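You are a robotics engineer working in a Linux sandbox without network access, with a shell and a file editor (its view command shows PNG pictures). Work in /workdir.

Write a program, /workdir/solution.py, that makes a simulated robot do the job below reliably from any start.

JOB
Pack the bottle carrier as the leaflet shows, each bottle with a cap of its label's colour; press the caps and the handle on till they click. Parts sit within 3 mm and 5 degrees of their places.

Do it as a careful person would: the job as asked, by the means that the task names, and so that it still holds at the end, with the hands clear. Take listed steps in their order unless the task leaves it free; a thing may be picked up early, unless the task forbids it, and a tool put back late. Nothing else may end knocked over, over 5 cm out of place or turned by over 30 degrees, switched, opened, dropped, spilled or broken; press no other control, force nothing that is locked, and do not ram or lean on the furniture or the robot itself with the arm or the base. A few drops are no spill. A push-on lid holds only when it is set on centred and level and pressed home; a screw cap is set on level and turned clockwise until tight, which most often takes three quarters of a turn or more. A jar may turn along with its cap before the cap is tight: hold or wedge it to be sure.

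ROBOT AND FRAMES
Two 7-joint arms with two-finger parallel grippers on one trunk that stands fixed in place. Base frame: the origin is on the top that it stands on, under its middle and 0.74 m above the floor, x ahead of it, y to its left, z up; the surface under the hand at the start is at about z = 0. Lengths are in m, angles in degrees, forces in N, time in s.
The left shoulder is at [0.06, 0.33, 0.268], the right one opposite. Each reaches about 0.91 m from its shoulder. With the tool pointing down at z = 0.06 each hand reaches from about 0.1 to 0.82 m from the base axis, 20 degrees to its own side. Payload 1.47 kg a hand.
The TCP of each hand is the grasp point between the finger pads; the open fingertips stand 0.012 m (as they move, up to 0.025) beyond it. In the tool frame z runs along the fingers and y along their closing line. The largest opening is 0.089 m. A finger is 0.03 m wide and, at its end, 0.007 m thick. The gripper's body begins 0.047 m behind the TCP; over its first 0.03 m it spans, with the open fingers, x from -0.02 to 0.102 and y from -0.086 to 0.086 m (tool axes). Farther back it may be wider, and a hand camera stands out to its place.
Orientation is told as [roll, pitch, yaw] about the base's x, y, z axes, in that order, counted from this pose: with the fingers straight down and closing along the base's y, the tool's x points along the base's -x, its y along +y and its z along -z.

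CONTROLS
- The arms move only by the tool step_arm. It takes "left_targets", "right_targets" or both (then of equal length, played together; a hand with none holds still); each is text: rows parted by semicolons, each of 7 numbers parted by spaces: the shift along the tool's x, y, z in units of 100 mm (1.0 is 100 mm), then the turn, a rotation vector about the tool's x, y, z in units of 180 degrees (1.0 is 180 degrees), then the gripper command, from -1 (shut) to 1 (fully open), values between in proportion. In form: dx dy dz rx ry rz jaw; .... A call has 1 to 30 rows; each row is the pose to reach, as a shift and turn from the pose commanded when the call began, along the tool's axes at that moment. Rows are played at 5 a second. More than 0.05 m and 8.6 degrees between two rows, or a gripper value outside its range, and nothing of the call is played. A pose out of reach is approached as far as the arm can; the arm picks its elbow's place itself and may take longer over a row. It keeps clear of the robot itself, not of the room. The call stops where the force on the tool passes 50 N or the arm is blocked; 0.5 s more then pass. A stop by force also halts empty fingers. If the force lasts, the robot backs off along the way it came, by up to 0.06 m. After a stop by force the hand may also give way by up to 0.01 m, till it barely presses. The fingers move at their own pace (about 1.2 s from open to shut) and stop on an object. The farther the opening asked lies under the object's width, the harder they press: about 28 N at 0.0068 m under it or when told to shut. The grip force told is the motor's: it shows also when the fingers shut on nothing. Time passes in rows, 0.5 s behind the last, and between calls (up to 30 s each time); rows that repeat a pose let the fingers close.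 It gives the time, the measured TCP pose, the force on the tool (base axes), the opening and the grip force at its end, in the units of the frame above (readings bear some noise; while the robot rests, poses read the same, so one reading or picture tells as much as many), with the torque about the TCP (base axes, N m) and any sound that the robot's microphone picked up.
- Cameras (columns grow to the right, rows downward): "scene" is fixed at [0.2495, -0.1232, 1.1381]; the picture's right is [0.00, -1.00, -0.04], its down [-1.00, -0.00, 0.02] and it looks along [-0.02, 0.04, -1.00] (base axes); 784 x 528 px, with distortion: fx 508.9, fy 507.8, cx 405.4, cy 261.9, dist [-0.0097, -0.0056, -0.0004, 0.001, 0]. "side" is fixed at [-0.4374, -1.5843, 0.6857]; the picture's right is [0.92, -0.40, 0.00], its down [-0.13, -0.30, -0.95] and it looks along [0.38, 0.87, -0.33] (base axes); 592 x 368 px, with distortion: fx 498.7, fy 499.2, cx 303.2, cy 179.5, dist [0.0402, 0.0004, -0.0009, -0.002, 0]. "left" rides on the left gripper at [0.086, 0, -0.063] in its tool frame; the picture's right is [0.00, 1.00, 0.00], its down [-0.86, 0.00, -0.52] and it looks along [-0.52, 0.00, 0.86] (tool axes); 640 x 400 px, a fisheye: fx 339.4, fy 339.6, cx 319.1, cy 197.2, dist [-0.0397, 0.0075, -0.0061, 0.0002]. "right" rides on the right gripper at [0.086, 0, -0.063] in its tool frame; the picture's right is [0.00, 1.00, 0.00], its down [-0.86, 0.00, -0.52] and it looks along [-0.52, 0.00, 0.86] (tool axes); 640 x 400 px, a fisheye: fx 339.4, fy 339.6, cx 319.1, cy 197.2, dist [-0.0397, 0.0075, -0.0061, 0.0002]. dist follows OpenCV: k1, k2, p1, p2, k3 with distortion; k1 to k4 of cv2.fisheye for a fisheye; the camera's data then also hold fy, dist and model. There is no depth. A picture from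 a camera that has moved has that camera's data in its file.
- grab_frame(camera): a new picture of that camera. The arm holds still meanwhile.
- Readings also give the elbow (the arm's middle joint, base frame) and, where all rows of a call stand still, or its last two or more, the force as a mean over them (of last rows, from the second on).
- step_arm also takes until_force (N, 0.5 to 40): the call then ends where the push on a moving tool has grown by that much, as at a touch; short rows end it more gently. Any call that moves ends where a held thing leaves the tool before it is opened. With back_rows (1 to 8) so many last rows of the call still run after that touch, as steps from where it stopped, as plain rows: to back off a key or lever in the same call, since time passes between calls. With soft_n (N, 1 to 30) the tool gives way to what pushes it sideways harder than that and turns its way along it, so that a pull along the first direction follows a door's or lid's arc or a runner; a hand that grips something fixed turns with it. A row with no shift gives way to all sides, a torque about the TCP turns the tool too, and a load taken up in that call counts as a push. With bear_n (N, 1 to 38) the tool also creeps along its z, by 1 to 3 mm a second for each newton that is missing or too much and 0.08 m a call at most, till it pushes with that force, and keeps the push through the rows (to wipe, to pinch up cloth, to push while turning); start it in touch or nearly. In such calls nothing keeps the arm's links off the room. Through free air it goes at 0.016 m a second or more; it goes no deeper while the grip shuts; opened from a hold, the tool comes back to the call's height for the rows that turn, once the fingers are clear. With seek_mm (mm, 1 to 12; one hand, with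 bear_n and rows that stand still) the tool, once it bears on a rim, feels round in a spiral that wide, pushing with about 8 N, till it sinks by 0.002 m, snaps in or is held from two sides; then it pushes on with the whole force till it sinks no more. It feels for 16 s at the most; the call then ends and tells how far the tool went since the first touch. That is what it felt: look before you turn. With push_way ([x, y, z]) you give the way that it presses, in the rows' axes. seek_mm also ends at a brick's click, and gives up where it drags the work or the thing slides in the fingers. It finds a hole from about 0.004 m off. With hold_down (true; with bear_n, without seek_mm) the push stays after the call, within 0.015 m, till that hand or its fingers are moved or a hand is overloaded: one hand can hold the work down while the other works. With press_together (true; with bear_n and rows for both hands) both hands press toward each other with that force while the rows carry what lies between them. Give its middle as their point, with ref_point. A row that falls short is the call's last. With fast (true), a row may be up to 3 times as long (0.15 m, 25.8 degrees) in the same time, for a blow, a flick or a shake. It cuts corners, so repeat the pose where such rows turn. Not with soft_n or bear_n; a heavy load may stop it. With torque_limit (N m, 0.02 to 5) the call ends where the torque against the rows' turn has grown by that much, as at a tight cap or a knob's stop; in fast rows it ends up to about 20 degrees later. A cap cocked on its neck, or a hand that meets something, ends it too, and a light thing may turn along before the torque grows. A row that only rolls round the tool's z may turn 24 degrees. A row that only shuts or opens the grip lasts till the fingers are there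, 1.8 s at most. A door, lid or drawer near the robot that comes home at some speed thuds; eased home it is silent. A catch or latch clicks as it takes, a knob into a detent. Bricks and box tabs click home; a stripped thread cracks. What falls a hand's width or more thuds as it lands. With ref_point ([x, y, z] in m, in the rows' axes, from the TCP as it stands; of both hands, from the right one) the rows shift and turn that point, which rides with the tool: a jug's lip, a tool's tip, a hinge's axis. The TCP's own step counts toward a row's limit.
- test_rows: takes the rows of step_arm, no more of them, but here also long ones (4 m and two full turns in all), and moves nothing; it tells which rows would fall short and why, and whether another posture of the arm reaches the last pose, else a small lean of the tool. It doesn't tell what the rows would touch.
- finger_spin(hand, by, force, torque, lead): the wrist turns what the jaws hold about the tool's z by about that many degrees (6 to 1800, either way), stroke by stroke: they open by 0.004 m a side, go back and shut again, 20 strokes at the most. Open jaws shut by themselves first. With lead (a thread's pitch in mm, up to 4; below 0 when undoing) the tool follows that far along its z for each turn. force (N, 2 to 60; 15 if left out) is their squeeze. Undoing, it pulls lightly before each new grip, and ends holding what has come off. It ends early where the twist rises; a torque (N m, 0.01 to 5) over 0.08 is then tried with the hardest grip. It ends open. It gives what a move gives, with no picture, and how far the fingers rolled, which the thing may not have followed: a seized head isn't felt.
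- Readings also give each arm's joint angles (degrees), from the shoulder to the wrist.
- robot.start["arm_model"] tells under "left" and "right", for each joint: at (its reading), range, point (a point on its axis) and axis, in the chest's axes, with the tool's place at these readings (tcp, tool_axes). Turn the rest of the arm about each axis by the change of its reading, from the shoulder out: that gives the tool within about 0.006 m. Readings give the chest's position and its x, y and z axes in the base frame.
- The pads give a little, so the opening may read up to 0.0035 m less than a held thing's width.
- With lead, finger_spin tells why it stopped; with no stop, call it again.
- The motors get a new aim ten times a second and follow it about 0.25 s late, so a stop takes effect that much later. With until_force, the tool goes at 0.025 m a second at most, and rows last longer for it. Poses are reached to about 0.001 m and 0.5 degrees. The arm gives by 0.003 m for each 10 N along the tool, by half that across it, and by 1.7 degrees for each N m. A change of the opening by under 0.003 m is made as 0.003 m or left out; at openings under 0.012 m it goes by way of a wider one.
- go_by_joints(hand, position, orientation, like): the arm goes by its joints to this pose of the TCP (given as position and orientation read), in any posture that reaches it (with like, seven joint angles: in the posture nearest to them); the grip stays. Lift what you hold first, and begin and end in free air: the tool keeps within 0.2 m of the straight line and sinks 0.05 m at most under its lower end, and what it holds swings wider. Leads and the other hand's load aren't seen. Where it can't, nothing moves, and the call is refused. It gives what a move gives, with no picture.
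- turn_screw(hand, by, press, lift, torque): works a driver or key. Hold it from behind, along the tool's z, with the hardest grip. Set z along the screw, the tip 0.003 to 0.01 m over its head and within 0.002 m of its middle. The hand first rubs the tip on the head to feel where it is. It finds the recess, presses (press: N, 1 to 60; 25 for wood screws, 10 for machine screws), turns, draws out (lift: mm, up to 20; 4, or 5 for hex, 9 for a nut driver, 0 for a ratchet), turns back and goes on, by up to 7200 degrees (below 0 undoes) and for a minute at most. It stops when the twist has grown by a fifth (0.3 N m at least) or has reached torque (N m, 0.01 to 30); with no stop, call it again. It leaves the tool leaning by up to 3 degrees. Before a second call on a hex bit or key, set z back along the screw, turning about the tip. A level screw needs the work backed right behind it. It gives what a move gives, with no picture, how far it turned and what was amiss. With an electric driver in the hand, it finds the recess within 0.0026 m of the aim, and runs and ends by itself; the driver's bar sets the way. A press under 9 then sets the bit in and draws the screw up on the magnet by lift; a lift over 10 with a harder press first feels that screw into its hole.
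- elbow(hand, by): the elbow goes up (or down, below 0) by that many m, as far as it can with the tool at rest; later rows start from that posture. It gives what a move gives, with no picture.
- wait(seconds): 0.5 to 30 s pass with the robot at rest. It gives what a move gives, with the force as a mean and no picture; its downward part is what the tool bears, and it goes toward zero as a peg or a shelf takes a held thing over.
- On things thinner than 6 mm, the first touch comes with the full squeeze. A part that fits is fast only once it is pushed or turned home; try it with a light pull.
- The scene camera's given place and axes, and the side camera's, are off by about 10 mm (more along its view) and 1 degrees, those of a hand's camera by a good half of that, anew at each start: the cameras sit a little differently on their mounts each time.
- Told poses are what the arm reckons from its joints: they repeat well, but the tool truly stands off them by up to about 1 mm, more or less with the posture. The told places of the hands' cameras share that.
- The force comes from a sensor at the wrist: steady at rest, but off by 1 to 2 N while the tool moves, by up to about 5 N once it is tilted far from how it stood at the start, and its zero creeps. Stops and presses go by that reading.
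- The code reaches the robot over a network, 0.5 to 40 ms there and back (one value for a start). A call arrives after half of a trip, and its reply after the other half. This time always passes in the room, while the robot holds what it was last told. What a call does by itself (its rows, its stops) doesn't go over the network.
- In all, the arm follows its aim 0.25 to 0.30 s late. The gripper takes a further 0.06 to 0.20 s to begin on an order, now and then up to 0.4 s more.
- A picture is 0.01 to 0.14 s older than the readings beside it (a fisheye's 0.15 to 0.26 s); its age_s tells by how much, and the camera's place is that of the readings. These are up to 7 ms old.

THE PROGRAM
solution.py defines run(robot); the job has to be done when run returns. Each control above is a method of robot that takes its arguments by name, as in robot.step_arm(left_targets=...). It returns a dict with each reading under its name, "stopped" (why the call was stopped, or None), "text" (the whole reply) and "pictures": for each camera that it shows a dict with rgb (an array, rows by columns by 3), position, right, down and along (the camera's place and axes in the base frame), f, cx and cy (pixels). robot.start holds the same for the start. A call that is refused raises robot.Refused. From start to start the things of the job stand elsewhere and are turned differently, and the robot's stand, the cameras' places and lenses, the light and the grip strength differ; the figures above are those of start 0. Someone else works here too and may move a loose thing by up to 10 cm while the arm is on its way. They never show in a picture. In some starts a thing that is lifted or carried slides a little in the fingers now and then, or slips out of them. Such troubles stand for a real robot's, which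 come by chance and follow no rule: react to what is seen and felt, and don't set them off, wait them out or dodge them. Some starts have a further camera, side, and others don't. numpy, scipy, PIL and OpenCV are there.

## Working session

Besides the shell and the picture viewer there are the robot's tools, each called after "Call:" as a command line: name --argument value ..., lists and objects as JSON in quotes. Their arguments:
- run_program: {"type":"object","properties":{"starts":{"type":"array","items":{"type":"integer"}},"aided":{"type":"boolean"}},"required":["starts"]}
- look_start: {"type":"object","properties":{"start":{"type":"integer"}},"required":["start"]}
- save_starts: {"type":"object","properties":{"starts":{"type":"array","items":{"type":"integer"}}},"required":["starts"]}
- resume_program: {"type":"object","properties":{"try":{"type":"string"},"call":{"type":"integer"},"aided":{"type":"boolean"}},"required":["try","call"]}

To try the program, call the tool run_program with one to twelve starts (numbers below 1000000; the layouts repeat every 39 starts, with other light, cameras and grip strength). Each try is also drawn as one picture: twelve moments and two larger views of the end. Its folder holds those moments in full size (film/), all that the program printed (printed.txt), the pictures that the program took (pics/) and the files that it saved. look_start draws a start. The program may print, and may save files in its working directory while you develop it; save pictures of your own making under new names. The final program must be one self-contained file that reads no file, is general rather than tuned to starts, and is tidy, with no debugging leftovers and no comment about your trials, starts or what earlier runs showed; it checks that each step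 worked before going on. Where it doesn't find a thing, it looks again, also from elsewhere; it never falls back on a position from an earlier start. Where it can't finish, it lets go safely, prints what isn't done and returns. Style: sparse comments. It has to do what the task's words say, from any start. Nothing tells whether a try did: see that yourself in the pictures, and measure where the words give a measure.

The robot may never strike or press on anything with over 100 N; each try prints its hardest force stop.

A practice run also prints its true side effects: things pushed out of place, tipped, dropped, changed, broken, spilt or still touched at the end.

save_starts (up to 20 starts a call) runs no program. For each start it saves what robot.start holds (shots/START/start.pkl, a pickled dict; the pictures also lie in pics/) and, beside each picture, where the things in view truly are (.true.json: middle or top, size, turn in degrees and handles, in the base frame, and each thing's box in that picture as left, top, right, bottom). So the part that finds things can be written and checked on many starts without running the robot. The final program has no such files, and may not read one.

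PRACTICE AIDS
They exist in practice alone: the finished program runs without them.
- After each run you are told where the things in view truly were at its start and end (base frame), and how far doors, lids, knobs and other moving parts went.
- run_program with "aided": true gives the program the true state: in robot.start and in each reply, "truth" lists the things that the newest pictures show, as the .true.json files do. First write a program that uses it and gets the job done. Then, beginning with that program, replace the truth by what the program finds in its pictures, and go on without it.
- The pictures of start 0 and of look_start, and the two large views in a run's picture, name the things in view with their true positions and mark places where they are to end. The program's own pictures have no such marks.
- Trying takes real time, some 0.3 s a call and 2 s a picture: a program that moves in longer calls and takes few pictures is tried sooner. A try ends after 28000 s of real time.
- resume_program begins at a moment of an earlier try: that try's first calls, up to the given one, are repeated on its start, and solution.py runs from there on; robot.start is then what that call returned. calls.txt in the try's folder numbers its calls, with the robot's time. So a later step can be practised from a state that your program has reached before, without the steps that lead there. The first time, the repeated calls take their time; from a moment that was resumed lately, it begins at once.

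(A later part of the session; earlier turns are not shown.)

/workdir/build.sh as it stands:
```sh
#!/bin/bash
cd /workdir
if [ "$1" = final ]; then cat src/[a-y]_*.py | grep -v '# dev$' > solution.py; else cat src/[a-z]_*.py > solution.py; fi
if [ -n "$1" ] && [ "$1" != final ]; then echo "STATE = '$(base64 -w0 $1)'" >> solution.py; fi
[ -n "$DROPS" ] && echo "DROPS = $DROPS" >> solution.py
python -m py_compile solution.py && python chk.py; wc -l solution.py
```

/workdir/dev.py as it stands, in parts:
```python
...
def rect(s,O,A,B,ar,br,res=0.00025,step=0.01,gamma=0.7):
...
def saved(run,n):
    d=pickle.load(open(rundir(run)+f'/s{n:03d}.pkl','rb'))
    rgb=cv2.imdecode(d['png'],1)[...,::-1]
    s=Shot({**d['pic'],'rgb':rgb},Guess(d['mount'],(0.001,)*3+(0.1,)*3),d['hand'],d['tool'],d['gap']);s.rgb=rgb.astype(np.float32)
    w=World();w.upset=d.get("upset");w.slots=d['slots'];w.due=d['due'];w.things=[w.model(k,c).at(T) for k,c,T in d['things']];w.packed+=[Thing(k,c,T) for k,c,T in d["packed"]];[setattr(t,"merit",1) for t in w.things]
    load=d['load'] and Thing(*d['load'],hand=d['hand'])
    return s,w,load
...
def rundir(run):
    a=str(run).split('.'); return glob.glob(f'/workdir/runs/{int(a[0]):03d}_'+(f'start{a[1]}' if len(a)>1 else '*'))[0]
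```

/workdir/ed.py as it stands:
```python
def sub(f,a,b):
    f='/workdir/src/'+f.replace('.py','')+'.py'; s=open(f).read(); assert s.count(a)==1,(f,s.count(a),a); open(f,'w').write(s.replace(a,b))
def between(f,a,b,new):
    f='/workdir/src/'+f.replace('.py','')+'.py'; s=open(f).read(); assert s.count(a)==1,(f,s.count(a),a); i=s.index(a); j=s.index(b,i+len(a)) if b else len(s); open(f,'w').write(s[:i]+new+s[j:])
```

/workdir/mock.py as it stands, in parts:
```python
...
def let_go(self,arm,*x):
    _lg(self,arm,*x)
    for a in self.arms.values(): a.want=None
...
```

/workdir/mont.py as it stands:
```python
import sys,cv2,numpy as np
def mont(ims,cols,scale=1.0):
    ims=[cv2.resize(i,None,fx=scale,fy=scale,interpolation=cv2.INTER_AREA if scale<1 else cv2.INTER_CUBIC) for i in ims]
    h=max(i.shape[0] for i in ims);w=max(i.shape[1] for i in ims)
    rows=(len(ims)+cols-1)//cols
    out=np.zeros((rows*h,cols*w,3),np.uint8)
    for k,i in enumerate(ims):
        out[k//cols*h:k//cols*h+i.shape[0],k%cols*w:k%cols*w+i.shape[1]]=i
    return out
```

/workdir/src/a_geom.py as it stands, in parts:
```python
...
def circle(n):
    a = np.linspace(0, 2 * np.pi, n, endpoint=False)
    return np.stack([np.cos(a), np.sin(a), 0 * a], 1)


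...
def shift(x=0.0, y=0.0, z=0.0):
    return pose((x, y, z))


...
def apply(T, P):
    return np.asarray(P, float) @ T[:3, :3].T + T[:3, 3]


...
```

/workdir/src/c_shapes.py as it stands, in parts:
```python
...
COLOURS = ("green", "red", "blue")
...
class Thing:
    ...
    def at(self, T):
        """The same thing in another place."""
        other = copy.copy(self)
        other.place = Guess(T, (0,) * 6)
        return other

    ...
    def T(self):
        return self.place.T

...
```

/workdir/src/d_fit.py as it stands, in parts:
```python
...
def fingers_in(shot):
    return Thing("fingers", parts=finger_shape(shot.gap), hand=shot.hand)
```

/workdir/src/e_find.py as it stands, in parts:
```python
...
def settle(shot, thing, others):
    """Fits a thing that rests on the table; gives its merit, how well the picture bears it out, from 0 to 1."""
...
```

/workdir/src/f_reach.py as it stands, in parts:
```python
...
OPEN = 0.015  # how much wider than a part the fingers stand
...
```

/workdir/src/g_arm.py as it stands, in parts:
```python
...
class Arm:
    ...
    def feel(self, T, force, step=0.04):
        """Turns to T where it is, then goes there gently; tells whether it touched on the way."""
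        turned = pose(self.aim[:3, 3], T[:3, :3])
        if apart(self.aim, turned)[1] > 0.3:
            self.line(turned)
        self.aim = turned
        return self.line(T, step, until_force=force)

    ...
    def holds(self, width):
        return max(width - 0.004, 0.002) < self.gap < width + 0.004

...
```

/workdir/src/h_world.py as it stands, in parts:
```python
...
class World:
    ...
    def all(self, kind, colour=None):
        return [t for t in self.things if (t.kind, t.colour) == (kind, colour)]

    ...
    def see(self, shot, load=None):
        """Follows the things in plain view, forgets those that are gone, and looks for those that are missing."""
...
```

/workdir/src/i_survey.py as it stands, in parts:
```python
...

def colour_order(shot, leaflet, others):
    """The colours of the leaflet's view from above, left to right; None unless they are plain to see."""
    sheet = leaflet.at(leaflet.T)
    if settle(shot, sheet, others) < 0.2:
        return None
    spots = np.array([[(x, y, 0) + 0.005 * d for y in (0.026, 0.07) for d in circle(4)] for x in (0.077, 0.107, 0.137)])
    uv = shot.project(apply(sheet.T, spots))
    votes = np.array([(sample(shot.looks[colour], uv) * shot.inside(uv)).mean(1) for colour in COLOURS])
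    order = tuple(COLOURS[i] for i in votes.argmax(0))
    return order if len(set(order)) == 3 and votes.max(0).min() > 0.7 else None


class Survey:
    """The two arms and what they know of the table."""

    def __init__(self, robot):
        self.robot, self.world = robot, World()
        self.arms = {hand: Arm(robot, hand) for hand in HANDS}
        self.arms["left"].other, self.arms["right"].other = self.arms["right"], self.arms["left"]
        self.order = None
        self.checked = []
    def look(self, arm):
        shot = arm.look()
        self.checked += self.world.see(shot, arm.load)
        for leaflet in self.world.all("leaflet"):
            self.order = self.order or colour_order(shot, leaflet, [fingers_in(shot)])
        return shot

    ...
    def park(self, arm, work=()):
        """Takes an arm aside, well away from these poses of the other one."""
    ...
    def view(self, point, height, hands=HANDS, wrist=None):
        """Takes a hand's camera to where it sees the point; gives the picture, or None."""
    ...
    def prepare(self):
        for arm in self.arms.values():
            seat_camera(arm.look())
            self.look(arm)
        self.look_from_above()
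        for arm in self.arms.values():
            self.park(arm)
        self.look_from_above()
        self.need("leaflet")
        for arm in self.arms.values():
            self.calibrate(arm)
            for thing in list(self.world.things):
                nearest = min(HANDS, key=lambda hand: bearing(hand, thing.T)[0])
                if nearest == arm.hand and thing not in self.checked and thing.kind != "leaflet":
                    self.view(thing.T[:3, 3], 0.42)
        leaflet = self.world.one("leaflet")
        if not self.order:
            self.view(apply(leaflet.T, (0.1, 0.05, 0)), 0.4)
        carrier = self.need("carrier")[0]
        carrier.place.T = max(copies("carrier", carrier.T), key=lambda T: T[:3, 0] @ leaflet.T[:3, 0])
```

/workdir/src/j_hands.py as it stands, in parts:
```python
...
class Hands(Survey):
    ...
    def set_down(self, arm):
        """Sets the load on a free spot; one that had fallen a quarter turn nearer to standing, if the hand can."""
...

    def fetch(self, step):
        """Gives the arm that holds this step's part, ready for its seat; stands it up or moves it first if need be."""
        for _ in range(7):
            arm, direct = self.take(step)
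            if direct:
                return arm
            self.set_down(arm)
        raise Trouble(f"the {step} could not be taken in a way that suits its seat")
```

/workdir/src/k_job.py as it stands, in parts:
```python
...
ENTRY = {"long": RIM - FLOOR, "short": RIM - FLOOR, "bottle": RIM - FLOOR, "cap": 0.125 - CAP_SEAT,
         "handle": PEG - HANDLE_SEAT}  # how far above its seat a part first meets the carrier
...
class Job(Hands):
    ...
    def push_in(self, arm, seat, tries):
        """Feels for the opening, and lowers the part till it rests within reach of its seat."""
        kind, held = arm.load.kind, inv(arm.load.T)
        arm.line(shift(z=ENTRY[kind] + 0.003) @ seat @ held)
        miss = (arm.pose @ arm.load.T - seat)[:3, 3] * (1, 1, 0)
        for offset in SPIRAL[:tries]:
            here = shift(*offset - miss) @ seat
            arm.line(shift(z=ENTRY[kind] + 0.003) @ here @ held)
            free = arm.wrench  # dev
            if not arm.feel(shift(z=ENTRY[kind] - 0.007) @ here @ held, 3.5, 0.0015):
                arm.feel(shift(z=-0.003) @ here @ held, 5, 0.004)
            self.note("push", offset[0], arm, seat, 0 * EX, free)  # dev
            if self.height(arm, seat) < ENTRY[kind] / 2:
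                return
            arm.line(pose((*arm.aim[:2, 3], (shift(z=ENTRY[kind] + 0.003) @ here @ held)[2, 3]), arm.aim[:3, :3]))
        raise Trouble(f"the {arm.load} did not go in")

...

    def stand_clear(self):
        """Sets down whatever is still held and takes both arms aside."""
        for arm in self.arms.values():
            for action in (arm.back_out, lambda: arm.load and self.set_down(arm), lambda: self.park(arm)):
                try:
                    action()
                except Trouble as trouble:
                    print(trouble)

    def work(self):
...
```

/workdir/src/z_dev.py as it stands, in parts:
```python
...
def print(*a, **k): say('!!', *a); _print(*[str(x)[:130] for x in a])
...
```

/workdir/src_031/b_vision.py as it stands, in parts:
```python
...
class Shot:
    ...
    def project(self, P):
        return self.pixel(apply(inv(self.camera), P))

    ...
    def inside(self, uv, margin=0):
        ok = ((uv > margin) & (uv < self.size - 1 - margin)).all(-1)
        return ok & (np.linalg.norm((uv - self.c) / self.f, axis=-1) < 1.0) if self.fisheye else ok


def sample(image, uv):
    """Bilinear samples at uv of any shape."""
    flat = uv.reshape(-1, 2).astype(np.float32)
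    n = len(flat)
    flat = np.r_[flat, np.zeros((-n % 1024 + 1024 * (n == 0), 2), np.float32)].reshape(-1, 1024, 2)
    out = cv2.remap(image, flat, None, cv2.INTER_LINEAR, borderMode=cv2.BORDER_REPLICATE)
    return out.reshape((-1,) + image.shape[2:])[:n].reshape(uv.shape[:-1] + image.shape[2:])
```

```bash
cd /workdir && grep -h "\] prepare" runs/0[23]*_start*/log.txt | sed -E 's/.*prepare (None|\([^)]*\)).*/\1/' | sort | uniq -c; grep -l "prepare None" runs/03*_start*/log.txt; cat src/b_vision.py | sed -n 1,125p
```

```text
      1 ('green', 'red', 'blue')
     29 None
runs/031_start19/log.txt
runs/031_start20/log.txt
runs/031_start21/log.txt
runs/031_start22/log.txt
runs/031_start23/log.txt
runs/031_start24/log.txt
runs/031_start25/log.txt
runs/031_start26/log.txt
runs/032_start22/log.txt
runs/033_start20/log.txt
runs/033_start24/log.txt
runs/033_start25/log.txt
runs/033_start26/log.txt
runs/037_start20/log.txt
runs/037_start26/log.txt
runs/037_start27/log.txt
runs/037_start28/log.txt
runs/038_start29/log.txt
runs/038_start30/log.txt
runs/038_start31/log.txt
runs/038_start32/log.txt
runs/038_start34/log.txt
runs/038_start35/log.txt
runs/038_start36/log.txt
runs/038_start37/log.txt
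runs/038_start38/log.txt


# ---------------------------------------------------------------- cameras

LENS = shift(0.0859, 0.0, -0.0638) @ turn(EY, -31.165) @ turn(EZ, 90)


class Guess:
    """A pose that is being estimated, with what is known about it beforehand."""

    def __init__(self, T, spread):
        self.T = T.copy()
        self.expect(spread)

    def expect(self, spread, frame=np.eye(4)):
        """Spread in m and degrees, along the axes of a frame that is told in the pose's own; zero fixes an axis."""
        root = twist(inv(frame)) / np.maximum(np.r_[spread[:3], np.radians(spread[3:])], 1e-7)[:, None]
        self.prior, self.info = self.T.copy(), root.T @ root


def ramp(v, lo, hi):
    return np.clip((v - lo) / (hi - lo), 0, 1)


def balance(rgb):
    """The picture in units of the colour of the green table top."""
    v = cv2.blur(rgb, (5, 5))[::4, ::4].reshape(-1, 3) + 1
    tone = np.log(v[:, ::2] / v[:, 1:2])
    greenish = (tone < (-0.02, 0)).all(1) & (tone > (-0.4, -0.5)).all(1) & (v[:, 1] > 40)
    top = greenish if greenish.sum() > 50 else np.ones(len(v), bool)
    for width in (0.1, 0.06):
        off = np.linalg.norm(tone - np.median(tone[top], 0), axis=1)
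        top = top & (off <= max(width, np.percentile(off[top], 20)))
    r, b = np.exp(np.median(tone[top], 0))
    return rgb / (np.array([r, 1, b]) * np.percentile(v[top, 1], 65)).astype(np.float32)


def classify(image):
    """How much each pixel looks like each material."""
    v = cv2.GaussianBlur(image, (0, 0), 0.8) + 0.05
    r, b, light = np.log(v[..., 0] / v[..., 1]), np.log(v[..., 2] / v[..., 1]), v.max(-1)
    lit = ramp(light, 0.12, 0.25)
    red = ramp(r + 1.5 * b, 0.45, 0.7) * ramp(r, 0.42, 0.6) * lit
    grey = ramp(np.hypot(r - 0.15, b - 0.17), 0.22, 0.12) * ramp(r + b, 0.1, 0.2)
    return {
        "table": ramp(np.hypot(r, b), 0.16, 0.08) * ramp(r + b, 0.2, 0.1) * ramp(light, 0.25, 0.45),
        "red": red,
        "blue": ramp(b - r, 0.2, 0.4) * ramp(b, 0.22, 0.38) * lit,
        "green": ramp(r + b, -0.11, -0.25) * ramp(r, 0.32, 0.22) * lit,
        "wood": ramp(r - b, 0.25, 0.45) * ramp(r, 0.2, 0.3) * (1 - red) * lit,
        "paper": grey * ramp(light, 0.8, 1.2),
        "ink": ramp(r - b, 0.1, 0.2) * ramp(r, 0.18, 0.26) + ramp(np.hypot(r, b), 0.3, 0.45) * (r < 0.18),
        "black": ramp(light, 0.85, 0.6),
    }


class Shot:
    """One picture. Its camera stands at base @ error @ lens @ mount."""

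    def __init__(self, pic, mount, hand=None, tool=None, gap=0.0):
        self.image = balance(np.asarray(pic["rgb"], np.float32)[..., :3])
        self.looks = classify(self.image)
        self.size = np.array(self.image.shape[1::-1])
        self.f = np.array([pic["f"], pic.get("fy", pic["f"])])
        self.c = np.array([pic["cx"], pic["cy"]])
        self.k = np.r_[np.asarray(pic.get("dist", []), float), np.zeros(5)][:5]
        self.fisheye = pic.get("model") == "fisheye"
        self.hand, self.gap, self.mount = hand, gap, mount
        self.lens = LENS if hand else np.eye(4)
        u, _, v = np.linalg.svd(np.stack([pic["right"], pic["down"], pic["along"]], 1))
        self.base = tool if hand else pose(pic["position"], u @ v)
        self.error = Guess(np.eye(4), (0.0005,) * 3 + (0.1,) * 3)

    @property
    def tool(self):
        return self.base @ self.error.T

    @property
    def camera(self):
        return self.tool @ self.lens @ self.mount.T

    def pixel(self, X):
        """Pixels of points given in the camera's frame."""
        k = self.k
        if self.fisheye:
            r = np.hypot(X[..., 0], X[..., 1]) + 1e-12
            t = np.minimum(np.arctan2(r, X[..., 2]), 1.45)
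            q = t * t
            m = X[..., :2] * (t * (1 + q * (k[0] + q * (k[1] + q * (k[2] + q * k[3])))) / r)[..., None]
        else:
            m = X[..., :2] / np.maximum(X[..., 2:], 1e-3)
            q = np.minimum((m * m).sum(-1, keepdims=True), 2.0)
            m = m * (1 + q * (k[0] + q * (k[1] + q * k[4])) + 2 * (m @ k[[3, 2]])[..., None]) + q * k[[3, 2]]
        return m * self.f + self.c

    def project(self, P):
        return self.pixel(apply(inv(self.camera), P))

    def rays(self, uv):
        """Directions of pixels in the base frame."""
        m = (np.asarray(uv, float) - self.c) / self.f
        d = np.linalg.norm(m, axis=-1, keepdims=True) + 1e-12
        t, k = d.copy(), self.k
        for _ in range(6):
            q = t * t
            t = d / (1 + q * (k[0] + q * (k[1] + (q * (k[2] + q * k[3]) if self.fisheye else 0))))
        t = t if self.fisheye else np.arctan(t)
        return np.concatenate([m / d * np.sin(t), np.cos(t)], -1) @ self.camera[:3, :3].T

    def on_plane(self, uv, z):
        d, eye = self.rays(uv), self.camera[:3, 3]
        return eye + d * (z - eye[2]) / np.minimum(d[..., 2:], -1e-3)

    def inside(self, uv, margin=0):
        ok = ((uv > margin) & (uv < self.size - 1 - margin)).all(-1)
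        return ok & (np.linalg.norm((uv - self.c) / self.f, axis=-1) < 1.0) if self.fisheye else ok


def sample(image, uv):
    """Bilinear samples at uv of any shape."""
    flat = uv.reshape(-1, 2).astype(np.float32)
    n = len(flat)
    flat = np.r_[flat, np.zeros((-n % 1024 + 1024 * (n == 0), 2), np.float32)].reshape(-1, 1024, 2)
    out = cv2.remap(image, flat, None, cv2.INTER_LINEAR, borderMode=cv2.BORDER_REPLICATE)
    return out.reshape((-1,) + image.shape[2:])[:n].reshape(uv.shape[:-1] + image.shape[2:])
```

```bash
cd /workdir && cat dev.py sh.py; grep -n "leaflet" -i src/c_shapes.py src/e_find.py src/d_fit.py | cut -c1-220
```

```text
import glob,pickle,sys,time
exec(''.join(open(f).read() for f in sorted(glob.glob('/workdir/src/[a-y]_*.py'))))
from mont import mont
def load(run,h,mount=None):
    L=pickle.load(open(glob.glob(f'/workdir/runs/{run}*/log.pkl')[0],'rb'));out=[];last=None;cmd=None
    mount=mount or Guess(np.eye(4),(0.006,)*3+(0.6,)*3)
    for n,k,r in L:
        if n=='grab_frame':
            if h in r['pictures']:
                s=Shot(r['pictures'][h],mount,h if h in HANDS else None,read_pose(last,h) if h in HANDS else None,last.get(h+'_finger_gap',0));s.rgb=r['pictures'][h]['rgb'].astype(np.float32);s.read=last;s.cmd=cmd;out.append(s)
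        else:
            last=r
            if 'cmd' in r: cmd=pose(*r['cmd'])
    return out
def bgr(s,sc=1,gamma=0.75):
    im=(255*(s.rgb[...,::-1]/255)**gamma).astype(np.uint8)
    return cv2.resize(im,None,fx=sc,fy=sc,interpolation=cv2.INTER_CUBIC) if sc!=1 else im.copy()
def dots(im,uv,sc,col):
    for u in uv:
        if np.all(abs(u)<5000): cv2.circle(im,tuple(np.round(((u+0.5)*sc-0.5)*16).astype(int)),12,col,-1,cv2.LINE_AA,4)
np.set_printoptions(suppress=True,precision=2,linewidth=200)
def rect(s,O,A,B,ar,br,res=0.00025,step=0.01,gamma=0.7):
    a=np.arange(ar[0],ar[1],res);b=np.arange(br[1],br[0],-res)
    P=np.array(O)+a[None,:,None]*np.array(A)+b[:,None,None]*np.array(B)
    uv=s.project(P).astype(np.float32)
    im=cv2.remap(bgr(s,1,gamma),uv[...,0],uv[...,1],cv2.INTER_CUBIC)
    if not step: return im
    ov=im.copy()
    for v in np.arange(np.ceil(ar[0]/step),ar[1]/step)*step:
        x=int(round((v-ar[0])/res));cv2.line(ov,(x,0),(x,im.shape[0]),(255,255,0),1);cv2.putText(im,'%d'%round(v*1e3),(x+1,10),0,0.35,(0,255,255))
    for v in np.arange(np.ceil(br[0]/step),br[1]/step)*step:
        y=int(round((br[1]-v)/res));cv2.line(ov,(0,y),(im.shape[1],y),(255,255,0),1);cv2.putText(im,'%d'%round(v*1e3),(0,y-1),0,0.35,(0,255,255))
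    return cv2.addWeighted(im,0.75,ov,0.25,0)

import json
def start_shot(k,cam):
    st=pickle.load(open(f'/workdir/shots/{k}/start.pkl','rb'));hand=cam if cam in HANDS else None
    s=Shot(st['pictures'][cam],Guess(np.eye(4),(0.004,)*3+(0.5,)*3 if hand else (0.01,0.01,0.015,1,1,1)),hand,read_pose(st,cam) if hand else None,st.get(cam+'_finger_gap',0))
    s.rgb=st['pictures'][cam]['rgb'].astype(np.float32);s.st=st
    s.truth={}
    for c in st['pictures']:
        for t in json.load(open(f'/workdir/shots/{k}/pics/000_{c}.true.json'))['things']: s.truth[(t['name'],*t['centre'])]=t
    s.truth=list(s.truth.values())
    return s
def classes(s):
    col=dict(table=(70,70,70),red=(0,0,255),blue=(255,80,0),green=(0,255,0),wood=(0,170,230),paper=(255,255,255))
    return np.clip(sum(s.looks[k][...,None]*np.array(c) for k,c in col.items()),0,255).astype(np.uint8)
def overlay(s,views,sc=1.5,reach=2.5,im=None):
    im=bgr(s,sc) if im is None else im
    for sh,th,ot in views:
        if sh is not s: continue
        X,out,e,tr=edges_of(s,th,ot,reach)
        dots(im,s.pixel(X),sc,(0,0,255));dots(im,e[tr>0.5],sc,(255,255,0))
    return im
def pv(T): v=to_vec(T);return np.r_[v[:3]*1e3,np.degrees(v[3:])].round(2)
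def sd(g): v=np.sqrt(np.diag(g.cover));return np.r_[v[:3]*1e3,np.degrees(v[3:])].round(2)

def saved(run,n):
    d=pickle.load(open(rundir(run)+f'/s{n:03d}.pkl','rb'))
    rgb=cv2.imdecode(d['png'],1)[...,::-1]
    s=Shot({**d['pic'],'rgb':rgb},Guess(d['mount'],(0.001,)*3+(0.1,)*3),d['hand'],d['tool'],d['gap']);s.rgb=rgb.astype(np.float32)
    w=World();w.upset=d.get("upset");w.slots=d['slots'];w.due=d['due'];w.things=[w.model(k,c).at(T) for k,c,T in d['things']];w.packed+=[Thing(k,c,T) for k,c,T in d["packed"]];[setattr(t,"merit",1) for t in w.things]
    load=d['load'] and Thing(*d['load'],hand=d['hand'])
    return s,w,load
def show(run,ns,name='v/a.png',sc=1.0,cols=2,draw=True):
    ims=[]
    for n in ns:
        s,w,load=saved(run,n);al=w.around(s,load);im=bgr(s,sc)
        if draw:
            for t in al:
                try: X=outline_of(s,t,al)[0];dots(im,s.pixel(X),sc,(255,255,0) if not t.hand else (255,0,255))
                except Exception as e: pass
        cv2.putText(im,str(n),(5,20),0,0.7,(255,255,255),2);ims.append(im)
    while len(ims)%cols: ims.append(0*ims[0])
    cv2.imwrite(name,np.vstack([np.hstack(ims[i:i+cols]) for i in range(0,len(ims),cols)]))
def rundir(run):
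    a=str(run).split('.'); return glob.glob(f'/workdir/runs/{int(a[0]):03d}_'+(f'start{a[1]}' if len(a)>1 else '*'))[0]
from dev import *
a=sys.argv; ns=[int(x) for x in a[2:] if x.isdigit()]
show(a[1],ns,sc=2 if len(ns)==1 else 1.5 if len(ns)<=2 else 1,cols=1 if len(ns)<=2 else 2,draw='raw' not in a)
src/c_shapes.py:50:def leaflet_shape():
src/c_shapes.py:80:    return {"carrier": carrier_shape, "rack": lambda: rack_shape(RACK), "leaflet": leaflet_shape,
src/c_shapes.py:96:    rests = [Rest(LEAN if kind == "leaflet" else np.eye(4), 0, 0, 0)]
src/e_find.py:6:    "leaflet": (0.025, 360, 10, 0.0), "carrier": (0.014, 180, 12, 0.04), "rack": (0.01, 360, 12, 0.04),
src/e_find.py:149:    v, u = np.nonzero(shot.looks["table" if model.kind == "leaflet" else model.colour or "wood"][::2, ::2] > 0.6)
```

```bash
cd /workdir && sed -n 45,60p src/c_shapes.py; grep -n "^LEAN" src/*.py; cat > t54.py <<'E'
from dev import *
ims=[]
for run in sys.argv[1:]:
    best=[]
    for f in sorted(glob.glob(rundir(run)+'/s0*.pkl'))[:18]:
        n=int(f[-7:-4]); s,w,load=saved(run,n)
        for lf in w.all('leaflet'):
            uv=s.project(apply(lf.T,[(0.077,0.026,0),(0.137,0.07,0),(0.077,0.07,0),(0.137,0.026,0)]))
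            if s.inside(uv).all():
                area=cv2.contourArea(cv2.convexHull(uv.astype(np.float32))); best.append((area,n))
    best.sort(reverse=True); print(run,[(int(a),n) for a,n in best[:5]])
    for _,n in best[:1]:
        s,w,load=saved(run,n); lf=w.all('leaflet')[0]; sh=lf.at(lf.T); m=settle(s,sh,[fingers_in(s)])
        spots = np.array([[(x, y, 0) + 0.005 * d for y in (0.026, 0.07) for d in circle(4)] for x in (0.077, 0.107, 0.137)])
        uv=s.project(apply(sh.T,spots)); print(round(m,2),np.array([(sample(s.looks[c], uv) * s.inside(uv)).mean(1) for c in COLOURS]).round(2).tolist())
        im=rect(s,sh.T[:3,3],sh.T[:3,0],sh.T[:3,1],(-0.2,0.2),(-0.02,0.28),0.0008,0)
        for x,y,_ in spots.reshape(-1,3): cv2.circle(im,(int((x+0.2)/0.0008),int((0.28-y)/0.0008)),1,(0,255,255),-1)
        ims.append(im)
cv2.imwrite('v/a.png',np.vstack([np.hstack(ims[i:i+2]) for i in range(0,len(ims)-1,2)]))
E
python t54.py 38.29 38.30 38.31 38.32
```

```text
            Rod(0.019, (0.074, 0.081), colour, 0.002), Rod(0.015, (0.081, 0.092), None, 0.003),
            Ring(0.021, 0.021, colour, 1), Ring(0.021, 0.0485, colour, -1), Ring(0.017, 0.083, colour, 1),
            Rod(0.0095, (0.092, 0.125), None, 0.001), Ring(0.007, 0.125, None if lying else "wood")]


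def leaflet_shape():
    """The sheet in its own plane: x to the reader's right, y up the page."""
    parts = [Box(both(0.21), (0, 0.3), (-0.003, 0), "paper")]
    for x, y, wide, high in [(0.107, 0.048, 0.047, 0.034), (-0.102, 0.045, 0.02, 0.025)] + [
            (x, y, 0.016, 0.011) for x in (-0.152, -0.051, 0.05, 0.15) for y in (0.127, 0.215)]:
        parts.append(Box((x - wide, x + wide), (y - high, y + high), (-0.001, 0.0002), "ink"))
    return parts


def tip(gap):
    """How far the fingertips stand beyond the grasp point."""
src/c_shapes.py:87:LEAN, TIP = turn(EX, 60), turn(EY, 90)
38.29 [(4169, 17), (2031, 16), (1730, 4), (1618, 3), (1544, 20)]
0.0 [[0.25, 0.0, 0.0], [0.05000000074505806, 0.47999998927116394, 0.0], [0.0, 0.0, 0.27000001072883606]]
38.30 [(1837, 3), (1830, 4), (1693, 18), (1431, 8), (1430, 16)]
0.52 [[0.5400000214576721, 0.0, 0.0], [0.0, 0.6200000047683716, 0.0], [0.0, 0.0, 0.44999998807907104]]
38.31 [(5035, 17), (2105, 19), (1997, 20), (1776, 4), (1762, 16)]
0.0 [[0.5099999904632568, 0.0, 0.0], [0.0, 0.46000000834465027, 0.0], [0.0, 0.0, 0.3199999928474426]]
38.32 [(2666, 19), (1619, 10), (1528, 14), (1526, 4), (1503, 3)]
0.0 [[0.5199999809265137, 0.0, 0.0], [0.0, 0.5, 0.0], [0.0, 0.0, 0.27000001072883606]]
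```

View /workdir/v/a.png

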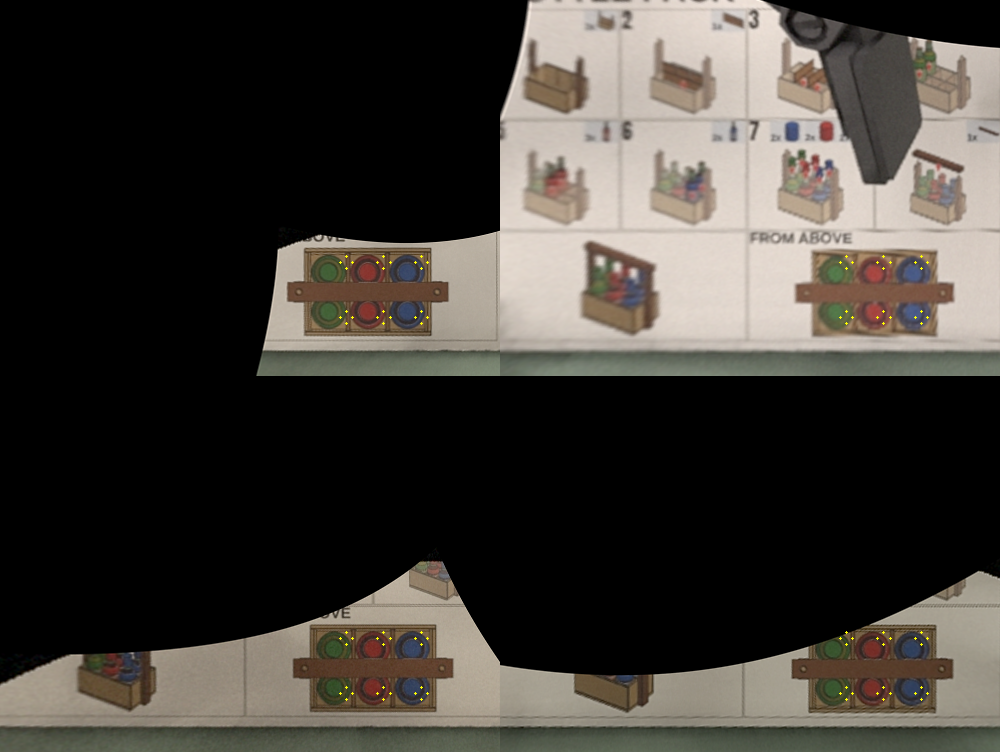

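```bash
cd /workdir && cat > e.py <<'E'
from ed import *
between('i_survey','def colour_order(','class Survey','''def colour_order(shot, leaflet):
    """The colours of the leaflet's view from above, left to right; None unless they are plain to see."""
    spots = np.array(list(itertools.product(np.arange(0.04, 0.165, 0.002), np.arange(0.01, 0.09, 0.002), [0])))
    uv = shot.project(apply(leaflet.T, spots))
    across = {colour: spots[shot.inside(uv) & (sample(shot.looks[colour], uv) > 0.6), 0] for colour in COLOURS}
    if min(map(len, across.values())) < 100:
        return None
    order = sorted(COLOURS, key=lambda colour: np.median(across[colour]))
    columns = np.diff([np.median(across[colour]) for colour in order])
    return tuple(order) if np.abs(columns - 0.031).max() < 0.007 else None


''')
sub('i_survey','colour_order(shot, leaflet, [fingers_in(shot)])','colour_order(shot, leaflet)')
E
python e.py; cat > t54.py <<'E'
from dev import *
def one(d):
    run=d[5:8]+'.'+d.split('start')[1]; out=[]
    for f in sorted(glob.glob(d+'/s0*.pkl'))[:18]:
        n=int(f[-7:-4]); s,w,load=saved(run,n)
        for lf in w.all('leaflet'):
            o=colour_order(s,lf)
            if o: out.append(f"{n}{''.join(c[0] for c in o)}")
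    return run+' '+' '.join(out)
from multiprocessing import Pool
for r in Pool(2).imap(one,[d for d in sorted(glob.glob('runs/0[23]*_start*')) if os.path.exists(d+'/s004.pkl') and 'prepare' in open(d+'/log.txt').read()]): print(r)
E
sed -i '1a import os' t54.py; OMP_NUM_THREADS=1 python t54.py 2>&1 | cut -c1-110
```

```text
Traceback (most recent call last):
  File "/workdir/t54.py", line 12, in <module>
    for r in Pool(2).imap(one,[d for d in sorted(glob.glob('runs/0[23]*_start*')) if os.path.exists(d+'/s004.p
                                                                                                              
FileNotFoundError: [Errno 2] No such file or directory: 'runs/021_start0/log.txt'
```

```bash
cd /workdir && sed -i "s#runs/0\[23\]\*_start#runs/03*_start#" t54.py; OMP_NUM_THREADS=1 python t54.py 2>&1 | cut -c1-110
```

```text
030.16 3grb 4grb 7grb 10grb 13grb 19grb
031.19 3grb 4grb 7grb 10grb 13grb 16grb 17grb 20grb
031.20 7grb 13grb 14grb 16grb 20grb
031.21 14grb 15grb 19grb
031.22 10grb 13grb 14grb 16grb 17grb 18grb 19grb 20grb
031.23 3grb 4grb 7grb 10grb 14grb 16grb 17grb 18grb
031.24 3grb 4grb 7grb 10grb 13grb 14grb 18grb
031.25 3grb 4grb 7grb 8grb 11grb 17grb 18grb 19grb 20grb
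031.26 10grb 11grb 13grb 18grb 19grb
032.22 7grb 10grb 13grb 14grb 16grb 17grb 18grb 19grb 20grb
033.20 14grb 16grb 20grb
033.24 3grb 4grb 7grb 10grb 13grb 14grb 19grb
033.25 3grb 4grb 7grb 8grb 10grb 13grb 16grb 17grb 19grb 20grb
033.26 7grb 11grb 13grb 18grb 19grb
037.20 7grb 13grb 14grb 16grb 20grb
037.26 7grb 11grb 13grb 18grb 19grb
037.27 3grb 4grb 7grb 10grb 13grb 16grb 18grb 20grb
037.28 3grb 4grb 7grb 8grb 14grb 16grb 19grb 20grb
038.29 3grb 4grb 7grb 10grb 13grb 14grb 16grb 17grb 20grb
038.30 3grb 4grb 7grb 8grb 13grb 15grb 18grb 20grb
038.31 3grb 4grb 7grb 10grb 14grb 16grb 17grb 18grb 19grb 20grb
038.32 3grb 4grb 7grb 10grb 13grb 14grb 18grb 19grb
038.34 4grb 10grb 13grb 14grb 16grb 17grb 18grb 19grb 20grb
038.35 3grb 4grb 7grb 8grb 11grb 14grb 17grb
038.36 3grb 4grb 7grb 10grb 13grb 18grb
038.37 3grb 4grb 8grb 13grb 18grb
038.38 
```

```bash
cd /workdir && cat > t55.py <<'E'
from dev import *
run=sys.argv[1]; ims=[]
for f in sorted(glob.glob(rundir(run)+'/s0*.pkl'))[:24]:
    n=int(f[-7:-4]); s,w,load=saved(run,n)
    for lf in w.all('leaflet'):
        spots = np.array(list(itertools.product(np.arange(0.04, 0.165, 0.002), np.arange(0.01, 0.09, 0.002), [0])))
        uv = s.project(apply(lf.T, spots))
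        across = {c: spots[s.inside(uv) & (sample(s.looks[c], uv) > 0.6), 0] for c in COLOURS}
        if s.inside(uv).mean()>0.5:
            print(n,[(len(a),round(float(np.median(a)),3) if len(a) else 0) for a in across.values()],colour_order(s,lf))
            ims.append(rect(s,lf.T[:3,3],lf.T[:3,0],lf.T[:3,1],(0,0.2),(-0.02,0.12),0.0008,0))
cv2.imwrite('v/a.png',np.hstack(ims[:5]))
E
python t55.py 38.38
```

```text
3 [(188, 0.064), (202, 0.094), (98, 0.125)] None
4 [(182, 0.068), (206, 0.098), (98, 0.129)] None
7 [(189, 0.07), (205, 0.1), (92, 0.131)] None
9 [(187, 0.078), (204, 0.11), (95, 0.14)] None
10 [(187, 0.078), (200, 0.11), (6, 0.136)] None
11 [(114, 0.085), (166, 0.118), (9, 0.148)] None
13 [(198, 0.074), (197, 0.104), (80, 0.136)] None
14 [(199, 0.072), (207, 0.102), (47, 0.13)] None
16 [(143, 0.062), (174, 0.094), (75, 0.126)] None
17 [(186, 0.064), (204, 0.094), (87, 0.126)] None
18 [(93, 0.062), (220, 0.09), (113, 0.122)] None
21 [(192, 0.062), (209, 0.094), (94, 0.126)] None
22 [(209, 0.06), (222, 0.091), (111, 0.124)] ('green', 'red', 'blue')
25 [(183, 0.06), (202, 0.092), (97, 0.124)] None
26 [(207, 0.056), (211, 0.088), (112, 0.12)] ('green', 'red', 'blue')
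```

View /workdir/v/a.png

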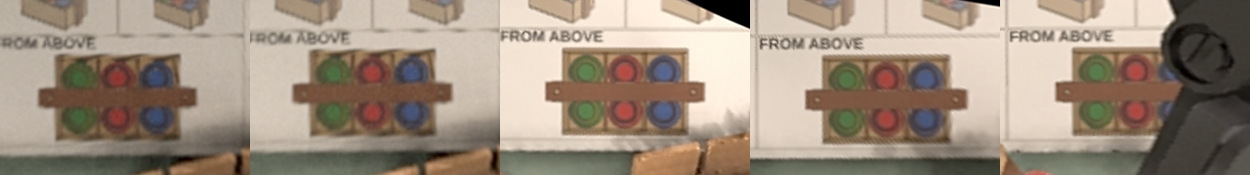

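```bash
cd /workdir && cat > e.py <<'E'
from ed import *
sub('i_survey','across.values())) < 100','across.values())) < 45')
sub('i_survey','''        leaflet = self.world.one("leaflet")
        if not self.order:
            self.view(apply(leaflet.T, (0.1, 0.05, 0)), 0.4)
''','''        leaflet = self.world.one("leaflet")
        for height in (0.4, 0.3, 0.48):
            if not self.order:
                self.view(apply(leaflet.T, (0.1, 0.05, 0)), height)
''')
sub('k_job','''            if self.height(arm, seat) < ENTRY[kind] / 2:''','''            if self.height(arm, seat) < min(ENTRY[kind] / 2, 0.012):''')
sub('k_job','''    def stand_clear(self):
        """Sets down whatever is still held and takes both arms aside."""
        for arm in self.arms.values():
            for action in (arm.back_out, lambda: arm.load and self.set_down(arm), lambda: self.park(arm)):
                try:
                    action()
                except Trouble as trouble:
                    print(trouble)
''','''    def stand_clear(self):
        """Sets down whatever is still held, failing a free spot right where it is, and takes both arms aside."""
        for action, arm in itertools.product((Arm.back_out, self.set_down, self.lay_down, self.park), self.arms.values()):
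            try:
                if arm.load or action in (Arm.back_out, self.park):
                    action(arm)
            except Trouble as trouble:
                print(trouble)
''')
sub('j_hands','''    def fetch(self, step):''','''    def lay_down(self, arm):
        """Lowers the load onto whatever is under it, and lets go."""
        arm.way = arm.aim, shift(z=0.015 - arm.aim[2, 3]) @ arm.aim
        if arm.holds(arm.load.width):
            arm.feel(arm.way[1], 3)
        self.let_go(arm, OPEN)

    def fetch(self, step):''')
E
python e.py; grep -h "   push" runs/03[78]_start*/log.txt | sed -E 's/.* at \[([^]]*)\].*/\1/' | awk '{print int($3+100.5)-100}' | sort -n | uniq -c | tr '\n' ';'; ./build.sh | tail -1
```

```text
      1 -3;      4 -2;     11 -1;     42 0;     68 1;     32 2;      7 3;      1 5;      7 8;      3 9;      3 10;      8 11;      1 12;      1 17;     14 18;      9 20;      7 21;2224 solution.py
```

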